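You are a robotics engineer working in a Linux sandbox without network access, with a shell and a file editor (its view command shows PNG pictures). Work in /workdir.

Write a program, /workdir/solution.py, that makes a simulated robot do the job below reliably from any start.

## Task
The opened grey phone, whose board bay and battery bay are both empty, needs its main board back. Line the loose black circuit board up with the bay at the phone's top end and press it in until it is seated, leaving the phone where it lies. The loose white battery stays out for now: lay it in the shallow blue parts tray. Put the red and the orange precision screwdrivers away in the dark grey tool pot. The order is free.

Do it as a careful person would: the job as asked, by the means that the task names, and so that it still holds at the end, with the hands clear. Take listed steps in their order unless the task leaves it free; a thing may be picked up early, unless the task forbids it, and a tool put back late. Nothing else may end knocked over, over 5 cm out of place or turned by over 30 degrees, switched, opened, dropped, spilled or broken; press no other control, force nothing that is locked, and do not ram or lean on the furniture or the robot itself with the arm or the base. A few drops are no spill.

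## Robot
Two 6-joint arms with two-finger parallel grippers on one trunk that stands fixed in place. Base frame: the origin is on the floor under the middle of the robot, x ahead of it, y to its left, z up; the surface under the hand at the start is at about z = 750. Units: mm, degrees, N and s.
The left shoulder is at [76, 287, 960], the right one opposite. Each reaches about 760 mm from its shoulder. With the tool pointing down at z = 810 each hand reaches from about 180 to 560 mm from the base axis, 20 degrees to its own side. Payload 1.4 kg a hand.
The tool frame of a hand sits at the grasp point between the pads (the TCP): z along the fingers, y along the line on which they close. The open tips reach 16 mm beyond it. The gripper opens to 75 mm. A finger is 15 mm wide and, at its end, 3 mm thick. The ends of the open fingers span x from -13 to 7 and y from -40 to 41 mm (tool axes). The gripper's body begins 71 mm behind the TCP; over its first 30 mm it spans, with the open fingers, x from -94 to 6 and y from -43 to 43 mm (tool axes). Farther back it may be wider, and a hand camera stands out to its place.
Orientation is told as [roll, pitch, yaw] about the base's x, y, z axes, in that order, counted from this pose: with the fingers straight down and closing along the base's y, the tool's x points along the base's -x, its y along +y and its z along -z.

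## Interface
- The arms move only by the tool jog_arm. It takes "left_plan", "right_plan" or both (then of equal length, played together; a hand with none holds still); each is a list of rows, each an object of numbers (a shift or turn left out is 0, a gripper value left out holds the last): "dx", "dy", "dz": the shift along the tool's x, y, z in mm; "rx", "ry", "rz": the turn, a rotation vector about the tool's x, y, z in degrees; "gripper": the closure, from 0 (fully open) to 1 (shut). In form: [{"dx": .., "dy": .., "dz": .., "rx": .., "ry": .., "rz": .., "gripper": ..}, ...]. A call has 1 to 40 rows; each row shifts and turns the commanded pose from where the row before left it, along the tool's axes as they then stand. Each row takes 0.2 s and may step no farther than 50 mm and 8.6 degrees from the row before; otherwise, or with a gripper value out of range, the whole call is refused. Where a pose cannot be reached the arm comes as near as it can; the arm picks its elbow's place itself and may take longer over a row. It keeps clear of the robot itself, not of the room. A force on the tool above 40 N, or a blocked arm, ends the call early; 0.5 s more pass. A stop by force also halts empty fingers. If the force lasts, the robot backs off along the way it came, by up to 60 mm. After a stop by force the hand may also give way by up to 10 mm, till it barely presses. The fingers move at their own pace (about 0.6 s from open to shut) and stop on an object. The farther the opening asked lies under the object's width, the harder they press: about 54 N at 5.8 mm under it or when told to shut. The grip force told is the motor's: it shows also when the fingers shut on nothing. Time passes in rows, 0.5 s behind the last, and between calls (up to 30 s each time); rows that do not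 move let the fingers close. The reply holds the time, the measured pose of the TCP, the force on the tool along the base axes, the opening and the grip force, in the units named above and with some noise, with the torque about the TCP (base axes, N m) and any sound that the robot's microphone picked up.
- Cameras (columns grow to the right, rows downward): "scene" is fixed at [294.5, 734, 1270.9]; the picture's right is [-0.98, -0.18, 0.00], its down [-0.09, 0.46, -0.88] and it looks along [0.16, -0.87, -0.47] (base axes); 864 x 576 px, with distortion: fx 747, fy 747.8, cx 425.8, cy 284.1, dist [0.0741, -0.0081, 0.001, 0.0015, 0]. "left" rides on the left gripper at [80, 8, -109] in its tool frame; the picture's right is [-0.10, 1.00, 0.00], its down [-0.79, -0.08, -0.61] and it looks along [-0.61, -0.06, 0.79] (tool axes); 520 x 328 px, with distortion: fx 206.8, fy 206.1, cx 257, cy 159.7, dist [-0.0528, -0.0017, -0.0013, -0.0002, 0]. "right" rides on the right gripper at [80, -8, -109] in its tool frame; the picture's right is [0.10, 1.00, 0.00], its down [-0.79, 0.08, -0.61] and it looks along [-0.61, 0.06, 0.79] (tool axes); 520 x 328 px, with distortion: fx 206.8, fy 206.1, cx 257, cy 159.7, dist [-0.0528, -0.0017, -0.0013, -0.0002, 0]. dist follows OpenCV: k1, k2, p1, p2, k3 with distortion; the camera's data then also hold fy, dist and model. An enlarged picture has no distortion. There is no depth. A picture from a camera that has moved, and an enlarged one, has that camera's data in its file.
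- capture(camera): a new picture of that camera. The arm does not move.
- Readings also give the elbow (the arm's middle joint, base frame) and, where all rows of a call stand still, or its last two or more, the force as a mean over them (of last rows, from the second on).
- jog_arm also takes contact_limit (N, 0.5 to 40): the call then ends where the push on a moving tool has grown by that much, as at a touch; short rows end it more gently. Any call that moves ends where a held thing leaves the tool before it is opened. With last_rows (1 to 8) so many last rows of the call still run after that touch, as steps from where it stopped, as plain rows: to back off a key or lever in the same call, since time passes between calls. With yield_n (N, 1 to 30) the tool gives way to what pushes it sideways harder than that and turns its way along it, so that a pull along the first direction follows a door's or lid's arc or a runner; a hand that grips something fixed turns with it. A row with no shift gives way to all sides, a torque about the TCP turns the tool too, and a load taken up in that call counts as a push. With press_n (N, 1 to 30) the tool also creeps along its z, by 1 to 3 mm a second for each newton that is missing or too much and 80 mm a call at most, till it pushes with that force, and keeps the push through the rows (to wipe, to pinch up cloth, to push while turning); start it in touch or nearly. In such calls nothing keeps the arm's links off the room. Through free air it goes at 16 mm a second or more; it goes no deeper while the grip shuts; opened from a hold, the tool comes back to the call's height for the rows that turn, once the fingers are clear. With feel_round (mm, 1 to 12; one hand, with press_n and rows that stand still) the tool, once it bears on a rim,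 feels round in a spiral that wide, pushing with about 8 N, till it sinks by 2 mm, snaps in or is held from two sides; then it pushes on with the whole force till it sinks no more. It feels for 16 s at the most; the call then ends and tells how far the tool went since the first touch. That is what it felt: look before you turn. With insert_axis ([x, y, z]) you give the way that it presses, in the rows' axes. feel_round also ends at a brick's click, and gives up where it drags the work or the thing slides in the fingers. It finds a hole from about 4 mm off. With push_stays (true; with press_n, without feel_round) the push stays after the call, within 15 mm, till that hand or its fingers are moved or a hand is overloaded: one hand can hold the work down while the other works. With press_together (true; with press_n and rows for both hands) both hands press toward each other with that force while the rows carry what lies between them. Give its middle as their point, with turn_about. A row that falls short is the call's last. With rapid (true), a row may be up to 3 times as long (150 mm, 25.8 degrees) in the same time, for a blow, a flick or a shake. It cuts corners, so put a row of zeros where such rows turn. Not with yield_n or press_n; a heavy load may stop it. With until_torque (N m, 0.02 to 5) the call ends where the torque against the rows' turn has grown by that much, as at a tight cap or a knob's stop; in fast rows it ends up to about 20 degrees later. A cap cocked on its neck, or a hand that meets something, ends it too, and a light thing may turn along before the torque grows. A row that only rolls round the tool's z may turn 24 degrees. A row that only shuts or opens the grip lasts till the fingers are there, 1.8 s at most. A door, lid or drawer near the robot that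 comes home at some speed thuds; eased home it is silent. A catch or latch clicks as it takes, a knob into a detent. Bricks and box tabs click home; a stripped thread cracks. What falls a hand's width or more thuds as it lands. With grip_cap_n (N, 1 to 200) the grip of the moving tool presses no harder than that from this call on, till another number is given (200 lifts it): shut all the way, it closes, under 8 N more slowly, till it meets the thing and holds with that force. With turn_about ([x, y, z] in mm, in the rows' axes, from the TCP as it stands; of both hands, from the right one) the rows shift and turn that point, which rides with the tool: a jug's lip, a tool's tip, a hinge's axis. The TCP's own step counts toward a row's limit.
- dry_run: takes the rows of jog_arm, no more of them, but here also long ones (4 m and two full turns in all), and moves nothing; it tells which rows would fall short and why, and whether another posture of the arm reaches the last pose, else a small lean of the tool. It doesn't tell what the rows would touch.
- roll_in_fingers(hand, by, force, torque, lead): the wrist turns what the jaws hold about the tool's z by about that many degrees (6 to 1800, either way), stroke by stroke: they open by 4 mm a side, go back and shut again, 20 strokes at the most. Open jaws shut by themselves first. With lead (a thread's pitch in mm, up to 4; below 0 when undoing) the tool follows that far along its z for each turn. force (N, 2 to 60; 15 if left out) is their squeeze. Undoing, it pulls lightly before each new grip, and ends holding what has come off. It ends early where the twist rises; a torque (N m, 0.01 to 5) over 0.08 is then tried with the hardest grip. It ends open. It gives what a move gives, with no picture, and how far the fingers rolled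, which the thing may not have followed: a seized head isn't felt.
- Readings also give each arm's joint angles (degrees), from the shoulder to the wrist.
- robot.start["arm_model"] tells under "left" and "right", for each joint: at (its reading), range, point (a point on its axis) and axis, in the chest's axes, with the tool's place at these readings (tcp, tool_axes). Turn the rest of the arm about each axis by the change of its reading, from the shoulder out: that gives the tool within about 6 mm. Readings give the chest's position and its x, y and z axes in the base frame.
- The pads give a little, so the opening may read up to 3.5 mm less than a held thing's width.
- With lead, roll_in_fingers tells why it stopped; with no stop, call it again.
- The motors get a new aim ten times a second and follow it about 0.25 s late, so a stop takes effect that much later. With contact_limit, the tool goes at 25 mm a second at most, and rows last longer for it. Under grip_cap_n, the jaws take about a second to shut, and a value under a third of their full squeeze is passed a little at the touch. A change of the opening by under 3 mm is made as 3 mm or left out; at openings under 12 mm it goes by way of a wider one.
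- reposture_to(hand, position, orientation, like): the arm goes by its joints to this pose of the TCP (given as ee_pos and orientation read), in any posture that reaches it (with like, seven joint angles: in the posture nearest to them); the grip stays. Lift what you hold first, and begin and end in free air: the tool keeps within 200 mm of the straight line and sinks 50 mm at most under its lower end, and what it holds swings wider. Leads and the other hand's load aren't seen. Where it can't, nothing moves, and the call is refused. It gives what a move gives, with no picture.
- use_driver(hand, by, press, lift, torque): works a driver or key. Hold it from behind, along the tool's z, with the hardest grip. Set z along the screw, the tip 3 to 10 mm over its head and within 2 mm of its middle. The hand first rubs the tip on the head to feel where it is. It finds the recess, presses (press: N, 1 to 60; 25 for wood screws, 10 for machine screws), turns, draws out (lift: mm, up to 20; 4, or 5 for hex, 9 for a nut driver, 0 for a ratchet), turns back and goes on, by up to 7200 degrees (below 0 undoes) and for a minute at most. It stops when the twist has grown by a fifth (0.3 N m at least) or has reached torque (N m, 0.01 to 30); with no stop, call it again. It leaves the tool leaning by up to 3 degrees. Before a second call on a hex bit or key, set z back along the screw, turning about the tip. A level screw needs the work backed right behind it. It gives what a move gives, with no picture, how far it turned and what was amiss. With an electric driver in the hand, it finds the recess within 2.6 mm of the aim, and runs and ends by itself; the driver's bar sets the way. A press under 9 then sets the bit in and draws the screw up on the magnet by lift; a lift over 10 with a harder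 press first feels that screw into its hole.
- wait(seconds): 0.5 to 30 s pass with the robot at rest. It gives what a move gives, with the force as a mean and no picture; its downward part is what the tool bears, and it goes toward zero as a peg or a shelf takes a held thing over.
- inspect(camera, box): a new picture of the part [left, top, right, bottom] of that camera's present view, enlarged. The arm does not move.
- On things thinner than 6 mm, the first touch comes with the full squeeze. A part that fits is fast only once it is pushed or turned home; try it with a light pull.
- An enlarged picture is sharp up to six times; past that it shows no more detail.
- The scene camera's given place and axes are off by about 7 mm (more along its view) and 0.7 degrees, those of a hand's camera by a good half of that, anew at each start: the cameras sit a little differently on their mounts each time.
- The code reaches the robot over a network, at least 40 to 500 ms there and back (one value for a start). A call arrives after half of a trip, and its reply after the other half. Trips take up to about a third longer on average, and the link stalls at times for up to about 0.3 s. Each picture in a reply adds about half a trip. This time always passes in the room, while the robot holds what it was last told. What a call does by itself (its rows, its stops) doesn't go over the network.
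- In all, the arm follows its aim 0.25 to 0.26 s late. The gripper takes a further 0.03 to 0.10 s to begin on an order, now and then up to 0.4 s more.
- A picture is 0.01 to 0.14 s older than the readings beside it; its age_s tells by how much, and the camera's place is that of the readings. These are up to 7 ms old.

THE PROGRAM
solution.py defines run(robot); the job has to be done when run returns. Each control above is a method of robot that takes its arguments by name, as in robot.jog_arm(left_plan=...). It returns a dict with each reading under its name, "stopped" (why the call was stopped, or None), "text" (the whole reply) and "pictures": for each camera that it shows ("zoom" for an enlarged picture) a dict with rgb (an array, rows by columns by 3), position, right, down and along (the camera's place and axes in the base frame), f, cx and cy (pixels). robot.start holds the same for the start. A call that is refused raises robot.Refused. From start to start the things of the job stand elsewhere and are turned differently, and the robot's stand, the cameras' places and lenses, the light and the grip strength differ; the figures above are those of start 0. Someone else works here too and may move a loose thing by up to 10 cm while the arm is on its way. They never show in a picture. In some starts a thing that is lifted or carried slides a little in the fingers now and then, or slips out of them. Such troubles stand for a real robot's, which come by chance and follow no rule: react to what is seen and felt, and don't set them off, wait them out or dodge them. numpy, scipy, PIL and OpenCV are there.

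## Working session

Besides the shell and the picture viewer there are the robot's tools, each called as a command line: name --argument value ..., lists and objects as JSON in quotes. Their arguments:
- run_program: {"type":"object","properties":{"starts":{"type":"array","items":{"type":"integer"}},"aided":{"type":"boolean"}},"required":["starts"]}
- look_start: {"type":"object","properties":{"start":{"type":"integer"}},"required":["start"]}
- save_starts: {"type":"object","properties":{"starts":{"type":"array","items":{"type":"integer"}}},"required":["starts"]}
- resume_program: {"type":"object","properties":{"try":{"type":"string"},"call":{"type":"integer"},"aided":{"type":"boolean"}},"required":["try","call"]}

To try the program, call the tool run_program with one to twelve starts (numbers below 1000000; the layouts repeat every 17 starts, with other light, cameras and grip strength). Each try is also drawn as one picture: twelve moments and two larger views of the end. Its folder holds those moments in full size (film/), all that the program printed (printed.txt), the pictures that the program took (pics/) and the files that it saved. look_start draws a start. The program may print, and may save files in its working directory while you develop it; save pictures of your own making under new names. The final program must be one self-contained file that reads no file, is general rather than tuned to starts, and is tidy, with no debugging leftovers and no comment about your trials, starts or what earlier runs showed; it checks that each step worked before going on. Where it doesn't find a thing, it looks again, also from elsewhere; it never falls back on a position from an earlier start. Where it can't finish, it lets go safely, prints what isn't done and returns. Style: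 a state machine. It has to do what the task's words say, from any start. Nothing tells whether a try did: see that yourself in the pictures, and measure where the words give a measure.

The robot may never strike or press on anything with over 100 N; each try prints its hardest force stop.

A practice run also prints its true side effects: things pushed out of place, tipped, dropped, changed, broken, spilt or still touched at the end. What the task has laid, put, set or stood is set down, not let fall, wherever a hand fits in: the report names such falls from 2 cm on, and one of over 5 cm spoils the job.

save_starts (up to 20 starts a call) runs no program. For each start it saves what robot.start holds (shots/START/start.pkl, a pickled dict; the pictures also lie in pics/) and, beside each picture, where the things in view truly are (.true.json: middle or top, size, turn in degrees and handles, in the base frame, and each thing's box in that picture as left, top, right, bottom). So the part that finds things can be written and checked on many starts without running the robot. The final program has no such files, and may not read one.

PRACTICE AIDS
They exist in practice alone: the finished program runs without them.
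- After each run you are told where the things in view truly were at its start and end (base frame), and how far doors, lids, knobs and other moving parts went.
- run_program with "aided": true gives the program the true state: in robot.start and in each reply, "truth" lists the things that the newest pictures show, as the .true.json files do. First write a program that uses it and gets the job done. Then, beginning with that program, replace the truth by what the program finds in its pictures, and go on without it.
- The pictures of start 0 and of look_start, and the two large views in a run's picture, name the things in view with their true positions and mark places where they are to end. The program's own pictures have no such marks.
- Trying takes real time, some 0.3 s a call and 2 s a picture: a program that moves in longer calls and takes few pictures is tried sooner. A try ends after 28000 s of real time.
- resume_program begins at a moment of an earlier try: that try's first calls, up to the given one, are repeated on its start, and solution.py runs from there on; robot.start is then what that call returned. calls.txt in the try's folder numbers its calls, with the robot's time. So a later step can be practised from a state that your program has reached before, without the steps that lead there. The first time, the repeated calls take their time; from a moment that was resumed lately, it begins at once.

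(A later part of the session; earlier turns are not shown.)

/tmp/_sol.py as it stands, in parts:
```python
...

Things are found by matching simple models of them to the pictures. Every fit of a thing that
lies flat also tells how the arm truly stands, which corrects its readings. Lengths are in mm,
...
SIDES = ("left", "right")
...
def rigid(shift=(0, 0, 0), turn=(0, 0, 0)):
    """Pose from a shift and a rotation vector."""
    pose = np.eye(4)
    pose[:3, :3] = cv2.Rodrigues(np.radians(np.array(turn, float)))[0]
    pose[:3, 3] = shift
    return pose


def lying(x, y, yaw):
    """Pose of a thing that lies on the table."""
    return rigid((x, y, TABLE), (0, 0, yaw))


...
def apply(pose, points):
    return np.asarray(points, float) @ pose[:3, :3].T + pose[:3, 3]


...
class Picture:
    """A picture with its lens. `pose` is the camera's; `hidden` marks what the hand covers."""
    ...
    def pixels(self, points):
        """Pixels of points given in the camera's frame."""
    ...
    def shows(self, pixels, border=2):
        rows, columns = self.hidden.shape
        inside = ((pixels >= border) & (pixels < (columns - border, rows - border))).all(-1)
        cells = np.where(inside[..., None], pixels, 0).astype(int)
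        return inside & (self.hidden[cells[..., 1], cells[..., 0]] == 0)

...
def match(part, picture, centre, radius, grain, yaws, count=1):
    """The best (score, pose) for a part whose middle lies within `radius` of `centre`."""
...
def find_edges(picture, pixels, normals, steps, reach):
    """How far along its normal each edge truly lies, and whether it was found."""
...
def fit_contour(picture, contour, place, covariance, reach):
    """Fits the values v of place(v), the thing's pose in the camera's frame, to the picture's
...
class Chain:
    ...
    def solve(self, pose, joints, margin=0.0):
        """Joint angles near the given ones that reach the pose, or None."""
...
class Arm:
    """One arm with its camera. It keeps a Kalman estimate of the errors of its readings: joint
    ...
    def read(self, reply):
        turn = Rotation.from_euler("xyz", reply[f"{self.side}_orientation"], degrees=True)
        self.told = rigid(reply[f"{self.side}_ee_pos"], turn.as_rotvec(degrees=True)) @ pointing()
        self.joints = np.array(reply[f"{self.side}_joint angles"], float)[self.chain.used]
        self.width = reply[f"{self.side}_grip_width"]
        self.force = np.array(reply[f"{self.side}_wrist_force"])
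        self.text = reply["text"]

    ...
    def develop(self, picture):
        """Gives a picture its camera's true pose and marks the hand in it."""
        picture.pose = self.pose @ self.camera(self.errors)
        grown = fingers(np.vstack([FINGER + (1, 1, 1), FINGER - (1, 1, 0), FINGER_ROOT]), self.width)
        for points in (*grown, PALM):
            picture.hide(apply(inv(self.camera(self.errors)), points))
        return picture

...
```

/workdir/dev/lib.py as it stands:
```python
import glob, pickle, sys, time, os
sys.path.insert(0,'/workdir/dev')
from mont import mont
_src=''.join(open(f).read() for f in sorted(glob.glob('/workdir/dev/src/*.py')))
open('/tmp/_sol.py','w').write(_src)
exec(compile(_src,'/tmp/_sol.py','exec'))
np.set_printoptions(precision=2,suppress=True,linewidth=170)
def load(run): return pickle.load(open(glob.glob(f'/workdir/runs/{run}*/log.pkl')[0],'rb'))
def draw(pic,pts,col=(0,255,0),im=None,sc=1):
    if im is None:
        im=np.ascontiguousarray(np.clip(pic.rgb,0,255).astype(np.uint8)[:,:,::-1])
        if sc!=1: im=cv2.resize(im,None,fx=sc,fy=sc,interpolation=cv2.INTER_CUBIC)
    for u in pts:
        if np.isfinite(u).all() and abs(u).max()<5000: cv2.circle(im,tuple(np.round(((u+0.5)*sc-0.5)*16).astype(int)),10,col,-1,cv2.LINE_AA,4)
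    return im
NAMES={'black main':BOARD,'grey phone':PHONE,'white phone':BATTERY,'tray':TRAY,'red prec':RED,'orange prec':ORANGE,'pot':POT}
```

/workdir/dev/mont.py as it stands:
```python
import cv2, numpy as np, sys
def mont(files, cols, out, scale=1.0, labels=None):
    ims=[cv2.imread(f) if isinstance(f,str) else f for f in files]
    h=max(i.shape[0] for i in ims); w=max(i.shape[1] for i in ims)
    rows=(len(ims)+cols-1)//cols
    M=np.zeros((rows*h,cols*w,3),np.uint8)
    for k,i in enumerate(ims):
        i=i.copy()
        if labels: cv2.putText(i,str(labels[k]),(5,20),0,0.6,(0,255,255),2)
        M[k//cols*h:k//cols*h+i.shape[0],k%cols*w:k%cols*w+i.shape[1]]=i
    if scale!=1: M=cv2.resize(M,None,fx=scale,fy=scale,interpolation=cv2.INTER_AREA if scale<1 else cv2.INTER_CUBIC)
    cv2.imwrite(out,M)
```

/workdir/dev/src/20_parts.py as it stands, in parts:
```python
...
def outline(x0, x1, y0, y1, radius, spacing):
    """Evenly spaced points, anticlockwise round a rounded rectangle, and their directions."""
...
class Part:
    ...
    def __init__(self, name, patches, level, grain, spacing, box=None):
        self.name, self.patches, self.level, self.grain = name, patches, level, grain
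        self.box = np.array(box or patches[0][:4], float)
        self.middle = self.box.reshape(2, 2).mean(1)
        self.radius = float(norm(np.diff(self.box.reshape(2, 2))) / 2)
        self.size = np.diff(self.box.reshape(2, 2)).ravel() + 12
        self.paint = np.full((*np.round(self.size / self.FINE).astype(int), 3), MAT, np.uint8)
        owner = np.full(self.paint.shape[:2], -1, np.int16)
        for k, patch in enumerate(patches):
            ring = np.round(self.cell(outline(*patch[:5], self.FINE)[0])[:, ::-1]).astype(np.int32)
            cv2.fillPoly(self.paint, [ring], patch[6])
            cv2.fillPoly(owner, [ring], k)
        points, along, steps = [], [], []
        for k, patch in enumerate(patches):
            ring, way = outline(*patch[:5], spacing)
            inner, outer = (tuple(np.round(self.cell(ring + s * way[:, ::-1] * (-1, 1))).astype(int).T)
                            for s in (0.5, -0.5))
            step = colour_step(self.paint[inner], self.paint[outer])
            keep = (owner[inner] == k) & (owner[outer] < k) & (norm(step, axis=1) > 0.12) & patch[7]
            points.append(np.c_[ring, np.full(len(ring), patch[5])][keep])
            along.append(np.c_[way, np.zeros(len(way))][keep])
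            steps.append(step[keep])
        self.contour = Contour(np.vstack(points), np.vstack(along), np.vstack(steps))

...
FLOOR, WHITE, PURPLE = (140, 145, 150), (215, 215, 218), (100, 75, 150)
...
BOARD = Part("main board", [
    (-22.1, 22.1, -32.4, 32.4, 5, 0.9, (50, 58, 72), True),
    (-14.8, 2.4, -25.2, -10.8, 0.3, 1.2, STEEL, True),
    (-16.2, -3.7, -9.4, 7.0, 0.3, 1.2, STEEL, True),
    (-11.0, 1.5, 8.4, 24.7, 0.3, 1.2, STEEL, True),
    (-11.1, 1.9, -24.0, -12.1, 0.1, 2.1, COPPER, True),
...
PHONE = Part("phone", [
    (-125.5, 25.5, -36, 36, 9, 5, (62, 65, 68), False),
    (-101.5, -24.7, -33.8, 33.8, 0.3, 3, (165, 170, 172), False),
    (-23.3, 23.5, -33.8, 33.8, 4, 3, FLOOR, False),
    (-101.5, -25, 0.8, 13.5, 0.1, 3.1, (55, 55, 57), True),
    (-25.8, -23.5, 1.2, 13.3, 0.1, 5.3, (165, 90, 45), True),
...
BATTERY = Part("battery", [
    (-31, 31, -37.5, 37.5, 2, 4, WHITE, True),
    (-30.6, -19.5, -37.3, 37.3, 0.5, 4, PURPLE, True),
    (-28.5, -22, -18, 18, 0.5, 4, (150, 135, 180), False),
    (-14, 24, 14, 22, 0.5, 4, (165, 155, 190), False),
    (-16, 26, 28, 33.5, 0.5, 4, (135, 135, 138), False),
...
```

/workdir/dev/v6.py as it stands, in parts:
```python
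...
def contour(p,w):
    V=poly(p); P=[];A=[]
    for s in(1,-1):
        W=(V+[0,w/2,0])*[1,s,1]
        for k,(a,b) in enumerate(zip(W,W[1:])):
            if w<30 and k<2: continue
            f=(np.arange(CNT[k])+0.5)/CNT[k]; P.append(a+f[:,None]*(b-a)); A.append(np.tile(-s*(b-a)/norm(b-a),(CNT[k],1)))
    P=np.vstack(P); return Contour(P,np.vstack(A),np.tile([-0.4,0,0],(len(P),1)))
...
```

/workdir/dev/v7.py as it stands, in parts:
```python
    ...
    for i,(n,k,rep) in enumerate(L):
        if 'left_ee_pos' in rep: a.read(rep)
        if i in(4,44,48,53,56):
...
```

View /workdir/view/a.png

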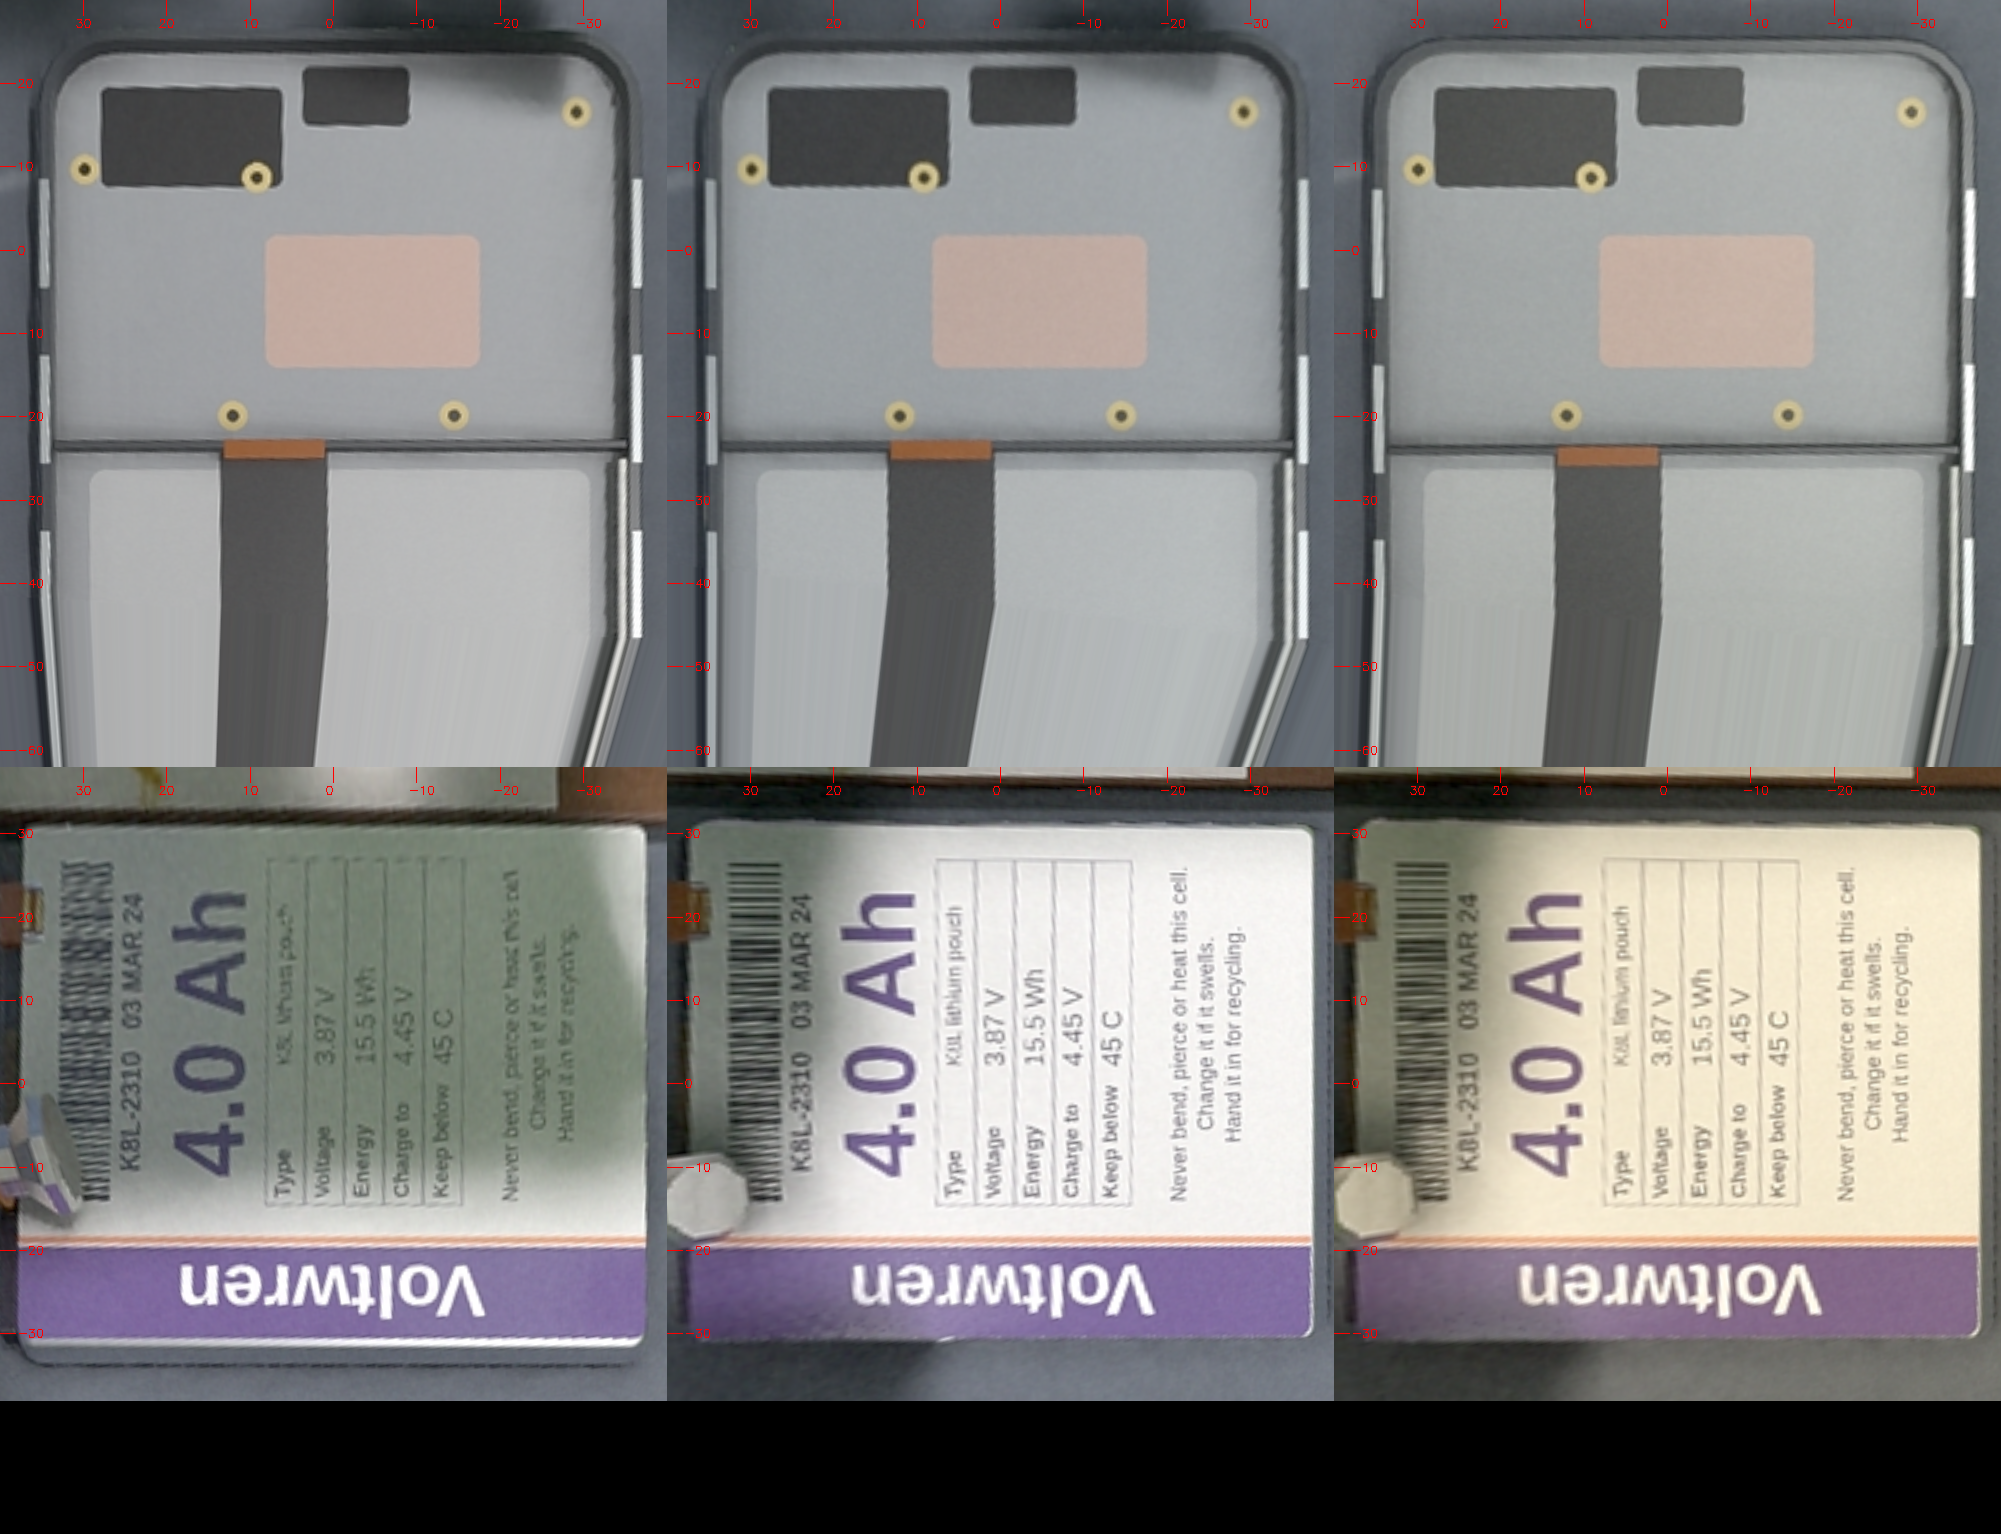

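```bash
cd /workdir && python3 - <<'EOF'
s=open('dev/src/20_parts.py').read()
s=s.replace("""    (-101.5, -24.7, -33.8, 33.8, 0.3, 3, (165, 170, 172), False),
    (-23.3, 23.5, -33.8, 33.8, 4, 3, FLOOR, False),
""","""    (-101.5, 23.5, -33.5, 33.5, 4, 3, FLOOR, False),
    (-100, -26.3, -30.8, 29.2, 1, 3, (172, 178, 178), True),
    (-24.9, -23.5, -33.4, 33.4, 0.1, 4.2, (62, 65, 68), True),
""").replace("norm(step, axis=1) > 0.12","norm(step, axis=1) > 0.1")
open('dev/src/20_parts.py','w').write(s)
EOF
cat > dev/ba.py <<'EOF'
from lib import *
from scipy.sparse import lil_matrix
PARTS=[BOARD,PHONE,BATTERY]; byname={p.name:p for p in PARTS}; byname.update(NAMES)
def owners(part):
    own=[]
    for pt in part.contour.points:
        best=min((norm(outline(*p[:5],0.05)[0]-pt[:2],axis=1).min()+abs(p[5]-pt[2])*10,k) for k,p in enumerate(part.patches) if p[7] and p[0]-1<pt[0]<p[1]+1 and p[2]-1<pt[1]<p[3]+1)
        own.append(best[1])
    return np.array(own)
OWN={p:owners(p) for p in PARTS}; P0={p:np.array([[*q[:4],q[5]] for q in p.patches]) for p in PARTS}
def pts(part,Q):
    a=P0[part][OWN[part]]; b=Q[OWN[part]]; c=part.contour.points
    return np.c_[b[:,0]+(c[:,0]-a[:,0])*(b[:,1]-b[:,0])/(a[:,1]-a[:,0]),b[:,2]+(c[:,1]-a[:,2])*(b[:,3]-b[:,2])/(a[:,3]-a[:,2]),b[:,4]]
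OFF={BATTERY:np.array([0,0.]),PHONE:np.array([-148,119.]),BOARD:np.array([-11,259.])}
obs=[]; cams=[]
class R: pass
for run in sorted(glob.glob('runs/00[78]_*')):
    if run.endswith('27'): continue
    L=load(run[5:]); r=R(); r.start=L[0][2]; A={h:Arm(r,h) for h in SIDES}
    bat=next(t for _,_,rep in L for t in rep.get('truth',[]) if 'white phone' in t['name'] and 'size' in t)['centre']
    grp={}
    for i,(n,k,rep) in enumerate(L):
        if 'left_ee_pos' in rep: [a.read(rep) for a in A.values()]; grp={}
        if n!='inspect' or k['camera']=='scene': continue
        todo=[byname[k['thing']]] if 'thing' in k else [BATTERY,PHONE] if (i==7 and '007' in run) else []
        for part in todo:
            if part not in PARTS: continue
            a=A[k['camera']]; pic=a.develop(Picture(rep['pictures']['zoom'])); true=lying(*(bat[:2]+OFF[part]),0)
            m=match(part,pic,apply(true,[*part.middle,0])[:2],30,part.grain*0.6,np.arange(-6,7,3))
            if not m: continue
            pose=m[0][1]; cam=pic.pose
            for it in range(2):
                f=fit_contour(pic,part.contour,lambda v: inv(cam)@pose@rigid(v[:3],v[3:]),np.diag(np.array([8,8,15,3,3,3.])**2),4 if it==0 else 1.5)
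                pose=pose@rigid(f.values[:3],f.values[3:])
            if f.support<0.62 or f.shown<0.45: print('skip',run,i,part.name,round(f.support,2),round(f.shown,2)); continue
            if a.side not in grp: grp[a.side]=len(cams); cams.append(inv(lying(*bat[:2],0))@true@inv(pose)@cam)
            obs.append((grp[a.side],part,pic,run[-2:]+':%d'%i,inv(cam)@pose))
nP=[P0[p].size for p in PARTS]; n0=sum(nP); n1=n0+6
x=np.r_[np.concatenate([P0[p].ravel() for p in PARTS]),np.zeros(6+6*len(cams))]; x0=x.copy()
def unpack(x): return {p:x[sum(nP[:j]):sum(nP[:j+1])].reshape(-1,5) for j,p in enumerate(PARTS)}
def rel(x,g,part):
    d=x[n0+2*PARTS.index(part):][:2]; v=x[n1+6*g:n1+6*g+6]
    return inv(cams[g]@rigid(v[:3],v[3:]))@lying(*(OFF[part]+d),0)
sig=np.concatenate([np.tile([.4,.4,.4,.4,.5],len(P0[p])) for p in PARTS])
sig[4]=0.01; sig[nP[0]+5*[q[6] for q in PHONE.patches].index((190,150,142))+4]=0.01; sig[nP[0]+nP[1]+4]=0.01
print(len(obs),len(cams))
for rnd,span in enumerate((2.5,2.5,2,2)):
    Q=unpack(x); tg=[]
    for g,part,pic,nm,own in obs:
        T=own if rnd==0 else rel(x,g,part); X=pts(part,Q[part]); px=pic.pixels(apply(T,X)); way=pic.pixels(apply(T,X+0.3*part.contour.along))-px; n=way[:,::-1]*(-1,1)/norm(way,axis=1,keepdims=True)
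        off,fd=find_edges(pic,px,n,part.contour.steps,span); use=fd&pic.shows(px); tg.append((use,(px+off[:,None]*n)[use],n[use],min(1,pic.focal[0]/T[2,3]/3.5)))
    def miss(x):
        Q=unpack(x); X={p:pts(p,Q[p]) for p in PARTS}
        return [((pic.pixels(apply(rel(x,g,part),X[part][use]))-t)*n).sum(1) for (g,part,pic,*_),(use,t,n,w) in zip(obs,tg)]
    c=(20,1,.7,.7)[rnd]
    def res(x):
        Q=unpack(x); e=np.concatenate([m/np.sqrt(1+(m/c)**2)*t[3] for m,t in zip(miss(x),tg)])
        return np.r_[e/2,(x[:n0]-x0[:n0])/sig/3,x[n0:n1]/0.3]
    for it in range(5):
        r0=res(x); Jm=np.zeros((len(r0),len(x)),np.float32)
        for j in range(n1):
            d=np.zeros(len(x)); d[j]=1e-3; Jm[:,j]=(res(x+d)-r0)/1e-3
        gi=np.concatenate([np.full(t[0].sum(),o[0]) for o,t in zip(obs,tg)])
        for j in range(6):
            d=np.zeros(len(x)); d[n1+j::6]=1e-3; Jm[np.arange(len(gi)),n1+6*gi+j]=((res(x+d)-r0)/1e-3)[:len(gi)]
        H=(Jm.T@Jm).astype(float); x=x-np.linalg.solve(H+1e-3*np.eye(len(x)),Jm.T@r0)
        if it>=1 and rnd>0: break
    print('round',rnd,np.median(np.abs(np.concatenate(miss(x)))),x[n0:n1])
Q=unpack(x)
for p in PARTS:
    print(p.name)
    for k,q in enumerate(p.patches):
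        if q[7]: print('  ',k,Q[p][k],Q[p][k]-P0[p][k])
pickle.dump({p.name:Q[p] for p in PARTS},open('dev/ba.pkl','wb'))
EOF
time python3 dev/ba.py
```

```text
skip runs/007_start19 30 main board 0.62 1.0
skip runs/007_start20 7 phone 0.93 0.25
skip runs/007_start26 7 phone 0.13 0.18
skip runs/007_start26 33 main board 0.61 1.0
skip runs/007_start28 28 main board 0.35 1.0
skip runs/008_start17 16 main board 0.78 0.42
skip runs/008_start26 16 main board 0.75 0.19
126 101
round 0 1084.436828260691 [-0.02  0.08  0.05 -0.1  -0.   -0.  ]
round 1 0.9101232471455496 [-0.  0. -0.  0. -0. -0.]
round 2 0.7572407354394701 [-0.  0. -0.  0. -0. -0.]
round 3 0.7425715162985077 [-0.  0. -0.  0. -0. -0.]
main board
   0 [-22.1  22.1 -32.4  32.4   0.9] [0. 0. 0. 0. 0.]
   1 [-14.8   2.4 -25.2 -10.8   1.2] [0. 0. 0. 0. 0.]
   2 [-16.2  -3.7  -9.4   7.    1.2] [0. 0. 0. 0. 0.]
   3 [-11.    1.5   8.4  24.7   1.2] [0. 0. 0. 0. 0.]
   4 [-11.1   1.9 -24.  -12.1   2.1] [0. 0. 0. 0. 0.]
   5 [-7.5  0.9  9.2 22.2  2.1] [0. 0. 0. 0. 0.]
   6 [-13.   -4.2 -30.7 -26.4   1.2] [0. 0. 0. 0. 0.]
   7 [ -0.5   5.3 -29.9 -25.2   1.2] [0. 0. 0. 0. 0.]
   8 [-9.  -0.5 25.8 30.1  1.2] [0. 0. 0. 0. 0.]
   9 [ 13.3  19.5 -14.4  -8.    1.2] [0. 0. 0. 0. 0.]
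   10 [ 15.5  20.  -24.1 -16.5   1.2] [0. 0. 0. 0. 0.]
   12 [-20.1 -16.9 -25.2 -18.5   1.6] [0. 0. 0. 0. 0.]
   13 [-20.3 -17.6  -7.7   5.    1.6] [0. 0. 0. 0. 0.]
   14 [-20.  -17.   16.3  25.2   1.6] [0. 0. 0. 0. 0.]
   15 [-15.1 -12.3  13.9  22.    1.6] [0. 0. 0. 0. 0.]
   16 [  7.9  10.7 -24.9 -17.8   1.6] [0. 0. 0. 0. 0.]
   18 [ 9.9 15.1  9.7 14.9  3.8] [0. 0. 0. 0. 0.]
   19 [ 9.9 15.1 18.6 23.8  3.8] [0. 0. 0. 0. 0.]
   20 [-20.95 -17.25 -14.7  -11.     0.9 ] [0. 0. 0. 0. 0.]
   21 [-20.95 -17.25  10.05  13.75   0.9 ] [0. 0. 0. 0. 0.]
   22 [  6.8   10.5  -31.05 -27.35   0.9 ] [0. 0. 0. 0. 0.]
   23 [ 3.95  7.65 26.65 30.35  0.9 ] [0. 0. 0. 0. 0.]
phone
   2 [-100.    -26.26  -30.8    29.2     2.99] [ 0.    0.04 -0.    0.   -0.01]
   3 [-24.94 -23.5  -33.4   33.4    4.21] [-0.04  0.   -0.   -0.    0.01]
   4 [-101.5  -25.     0.8   13.5    3.1] [0. 0. 0. 0. 0.]
   5 [-25.8 -23.5   1.2  13.3   5.3] [0. 0. 0. 0. 0.]
   6 [-14.    1.8 -17.5   8.2   3. ] [0. 0. 0. 0. 0.]
   7 [ 7.7 19.5  6.2 28.   3. ] [0. 0. 0. 0. 0.]
   8 [15.  22.  -9.1  3.7  3. ] [0. 0. 0. 0. 0.]
   12 [-21.6  -18.   -16.27 -12.67   3.  ] [0. 0. 0. 0. 0.]
   13 [-21.6  -18.    10.34  13.94   3.  ] [0. 0. 0. 0. 0.]
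   14 [ 14.78  18.38 -31.05 -27.45   3.  ] [0. 0. 0. 0. 0.]
   15 [ 6.99 10.59  7.39 10.99  3.  ] [0. 0. 0. 0. 0.]
   16 [ 7.92 11.52 28.   31.6   3.  ] [ 0.  0.  0.  0. -0.]
battery
   0 [-31.   31.  -37.5  37.5   4. ] [0. 0. 0. 0. 0.]
   1 [-30.6 -19.5 -37.3  37.3   4. ] [0. 0. 0. 0. 0.]/workdir/dev/ba.py:50: RuntimeWarning: invalid value encountered in divide
  T=own if rnd==0 else rel(x,g,part); X=pts(part,Q[part]); px=pic.pixels(apply(T,X)); way=pic.pixels(apply(T,X+0.3*part.contour.along))-px; n=way[:,::-1]*(-1,1)/norm(way,axis=1,keepdims=True)

real	0m55.902s
user	0m55.723s
sys	0m2.002s
```

```bash
cd /workdir && python3 - <<'EOF'
s=open('dev/ba.py').read()
s=s.replace("e=np.concatenate([m/np.sqrt(1+(m/c)**2)*t[3] for m,t in zip(miss(x),tg)])","e=np.concatenate([m*t[3] for m,t in zip(miss(x),tg)])*W")
s=s.replace("        r0=res(x);","        W=1/np.sqrt(1+(np.concatenate(miss(x))/(c if rnd or it>2 else 1e4))**2); r0=res(x);").replace("c=(20,1,.7,.7)","c=(2,1,.7,.7)")
s=s.replace("if q[7]: print('  ',k,Q[p][k],Q[p][k]-P0[p][k])","if q[7]: print('  ',k,Q[p][k]-P0[p][k])")
open('dev/ba.py','w').write(s)
EOF
time python3 dev/ba.py | grep -v skip
```

```text
126 101
round 0 764.1743533913736 [-0.09 -0.05  0.08  0.04  0.   -0.01]
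round 1 2.760289371113517 [ 0. -0. -0.  0.  0.  0.]
round 2 1.4785072027878492 [-0. -0.  0. -0. -0.  0.]
round 3 2.7084616650193527 [ 0.01  0.01 -0.    0.    0.    0.  ]
main board
   0 [ -0.71  -0.01   6.59 -20.05  -0.  ]
   1 [ 0.08 -0.26 -0.44  0.67 -1.99]
   2 [0.53 1.77 5.39 2.78 6.33]
   3 [-0.6   0.07  4.11  0.21 -0.67]
   4 [ 0.04  0.12 -0.26 -0.1   0.35]
   5 [-0.17 -0.13  2.29  0.38 -0.5 ]
   6 [ 0.09  0.12 -0.3  -0.63 -0.51]
   7 [ 0.01  0.02 -0.01 -0.18 -0.66]
   8 [-0.01 -0.06  0.07  0.   -0.1 ]
   9 [ 0.06  0.35 -0.84 -0.44 -0.64]
   10 [ 0.01  0.01 -0.27  0.44 -0.87]
   12 [ 0.02  0.02  0.01 -0.03  0.42]
   13 [-0.36 -0.68 -2.36 -0.02 -0.69]
   14 [-0.   -0.06 -0.02 -0.   -0.65]
   15 [-0.03 -0.06  2.81 -0.    0.44]
   16 [-0.01 -0.01 -0.04 -0.   -0.39]
   18 [-0.03 -0.03  0.14  0.46  0.26]
   19 [-0.1  -0.15  0.63  0.17  3.56]
   20 [ 0.05  0.14 -0.25 -0.05  0.41]
   21 [ 0.03  0.09 -0.1  -0.02  0.24]
   22 [ 0.03  0.04 -0.06 -0.13 -0.02]
   23 [ 0.01  0.02 -0.12 -0.18 -0.25]
phone
   2 [-0.03 -0.05 -0.   -0.09  0.08]
   3 [ 0.06  0.04  0.    0.   -0.14]
   4 [-0.   -0.   -0.    0.    0.02]
   5 [-0.05 -0.    0.    0.1   0.07]
   6 [ 0.  0. -0. -0.  0.]
   7 [0. 0. 0. 0. 0.]
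   8 [ 0. -0.  0.  0. -0.]
   12 [0. 0. 0. 0. 0.]
   13 [0. 0. 0. 0. 0.]
   14 [ 0. -0.  0.  0. -0.]
   15 [ 0.  0. -0.  0.  0.]
   16 [0. 0. 0. 0. 0.]
battery
   0 [-0. -0.  0. -0.  0.]
   1 [ 0.  0.  0.  0. -0.]/workdir/dev/ba.py:50: RuntimeWarning: invalid value encountered in divide
  T=own if rnd==0 else rel(x,g,part); X=pts(part,Q[part]); px=pic.pixels(apply(T,X)); way=pic.pixels(apply(T,X+0.3*part.contour.along))-px; n=way[:,::-1]*(-1,1)/norm(way,axis=1,keepdims=True)

real	0m54.319s
user	0m54.654s
sys	0m1.822s
```

```bash
cd /workdir && sed -i 's/cams.append(inv(lying(\*bat\[:2\],0))/cams.append(inv(rigid((*bat[:2],0)))/' dev/ba.py && time python3 dev/ba.py | grep -v skip
```

```text
126 101
round 0 0.20301397991264802 [-0.17 -0.42  0.11  0.45  0.06 -0.03]
round 1 0.18330721605948602 [-0.2  -0.41  0.15  0.45  0.05 -0.04]
round 2 0.1702781813792265 [-0.22 -0.39  0.17  0.45  0.05 -0.05]
round 3 0.16738505672020024 [-0.22 -0.39  0.17  0.44  0.05 -0.05]
main board
   0 [-0.7   1.54 -1.37  0.99 -0.01]
   1 [-0.57  0.32 -0.95 -0.36  0.8 ]
   2 [-0.96 -0.4  -0.38  0.21  1.43]
   3 [-0.63 -0.09  0.08  0.74  1.23]
   4 [-0.37  0.08 -0.82 -0.4   1.08]
   5 [-0.22 -0.24  0.15  0.39  1.31]
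   6 [-0.25  0.02 -1.23 -0.9   0.6 ]
   7 [ 0.02  0.47 -1.22 -0.69  0.66]
   8 [-0.63 -0.06  0.71  1.03  1.19]
   9 [ 0.42  1.44 -0.66 -0.42  0.62]
   10 [ 0.72  0.91 -1.   -0.58  0.73]
   12 [-0.64 -0.89 -1.26 -0.35  1.1 ]
   13 [-0.81 -1.   -0.4   0.37  1.36]
   14 [-0.73 -1.22  0.23  0.88  1.55]
   15 [-0.58 -0.89  0.17  0.62  1.38]
   16 [ 0.61  0.45 -1.24 -0.6   0.57]
   18 [0.77 0.44 0.4  0.05 0.37]
   19 [0.55 0.59 0.54 0.56 0.73]
   20 [-0.85 -0.57 -0.43 -0.23  1.22]
   21 [-0.91 -0.67  0.53  0.73  1.39]
   22 [ 0.57  0.86 -1.16 -0.73  0.52]
   23 [0.12 0.42 0.83 0.95 1.01]
phone
   2 [-0.76 -0.12 -0.11  0.8   0.12]
   3 [ 0.4   0.35 -0.   -0.   -0.59]
   4 [-0.    0.    0.32  0.55 -0.03]
   5 [0.14 0.11 0.35 0.25 0.23]
   6 [-0.04  0.2   0.03  0.4  -0.  ]
   7 [ 0.24  0.31  0.4   0.47 -0.05]
   8 [ 0.39  0.34  0.3   0.23 -0.06]
   12 [-0.08 -0.14  0.14  0.07  0.03]
   13 [-0.06 -0.14  0.48  0.42  0.03]
   14 [ 0.36  0.3   0.08 -0.11 -0.03]
   15 [ 0.23  0.25  0.37  0.45 -0.04]
   16 [ 0.29  0.22  0.54  0.65 -0.03]
battery
   0 [ 0.01 -0.08  0.99 -1.4   0.  ]
   1 [ 0.68  0.18  0.93 -1.36  0.12]
real	1m5.271s
user	1m5.661s
sys	0m3.492s
```

```bash
cd /workdir && python3 - <<'EOF'
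s=open('dev/ba.py').read()
s=s.replace("x[n0:n1]/0.3]","x[n0:n1]/0.3,np.concatenate([np.diff(Q[p][list(g),4])*30 for p,g in SAME])]")
s=s.replace("print(len(obs),len(cams))","SAME=[(BOARD,(1,2,3)),(BOARD,(6,7,8,9,10)),(BOARD,(4,5)),(BOARD,(12,13,14,15,16)),(BOARD,(18,19)),(BOARD,(20,21,22,23)),(PHONE,(2,4,6,7,8,12,13,14,15,16)),(BATTERY,(0,1))]\nsig[4]=0.5; sig[20*5+4]=0.05")
s=s.replace("Q[p][k]-P0[p][k])\npickle","Q[p][k])\npickle")
open('dev/ba.py','w').write(s)
EOF
time python3 dev/ba.py | grep -v skip
```

```text
round 0 0.2063523446398628 [-0.12 -0.46  0.06  0.48  0.06 -0.03]
round 1 0.18966661511245064 [-0.12 -0.46  0.06  0.5   0.06 -0.03]
round 2 0.17695981019076806 [-0.12 -0.46  0.07  0.5   0.05 -0.04]
round 3 0.17363034845325714 [-0.12 -0.46  0.07  0.5   0.05 -0.04]
main board
   0 [-22.77  23.77 -33.91  33.4   -0.08]
   1 [-15.47   2.63 -26.18 -11.18   1.31]
   2 [-16.97  -3.86  -9.9    7.16   1.33]
   3 [-11.51   1.56   8.44  25.45   1.33]
   4 [-11.46   2.02 -24.91 -12.56   2.29]
   5 [-7.59  0.82  9.32 22.6   2.29]
   6 [-13.37  -4.3  -31.95 -27.32   1.16]
   7 [ -0.56   5.69 -31.16 -25.93   1.17]
   8 [-9.45 -0.35 26.53 31.16  1.17]
   9 [ 13.61  20.83 -15.08  -8.45   1.17]
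   10 [ 16.19  20.87 -25.15 -17.13   1.17]
   12 [-20.77 -17.81 -26.54 -18.92   1.84]
   13 [-21.02 -18.49  -8.19   5.32   1.84]
   14 [-20.54 -18.03  16.52  26.11   1.84]
   15 [-15.55 -13.05  14.05  22.63   1.82]
   16 [  8.22  10.84 -26.09 -18.34   1.81]
   18 [10.66 15.55 10.08 14.94  3.34]
   19 [10.7  15.94 19.14 24.38  3.34]
   20 [-21.69 -17.69 -15.25 -11.34   0.99]
   21 [-21.67 -17.71  10.55  14.45   0.98]
   22 [  7.12  11.1  -32.17 -28.06   0.96]
   23 [ 4.11  8.13 27.49 31.31  0.95]
phone
   2 [-100.75  -26.46  -30.83   30.      3.03]
   3 [-24.54 -23.2  -33.4   33.4    3.54]
   4 [-101.5   -25.      1.16   14.08    3.01]
   5 [-25.71 -23.45   1.59  13.58   5.46]
   6 [-14.12   1.91 -17.39   8.64   3.  ]
   7 [ 7.82 19.69  6.64 28.48  2.99]
   8 [15.27 22.22 -8.74  3.98  2.99]
   12 [-21.73 -18.2  -16.07 -12.54   2.99]
   13 [-21.71 -18.2   10.85  14.39   2.99]
   14 [ 15.04  18.58 -30.88 -27.48   2.99]
   15 [ 7.12 10.74  7.8  11.47  2.98]
   16 [ 8.11 11.63 28.55 32.25  2.98]
battery
   0 [-30.99  30.95 -36.49  36.14   4.  ]
   1 [-29.92 -19.31 -36.33  36.03   4.  ]
real	1m5.916s
user	1m6.341s
sys	0m3.496s
```

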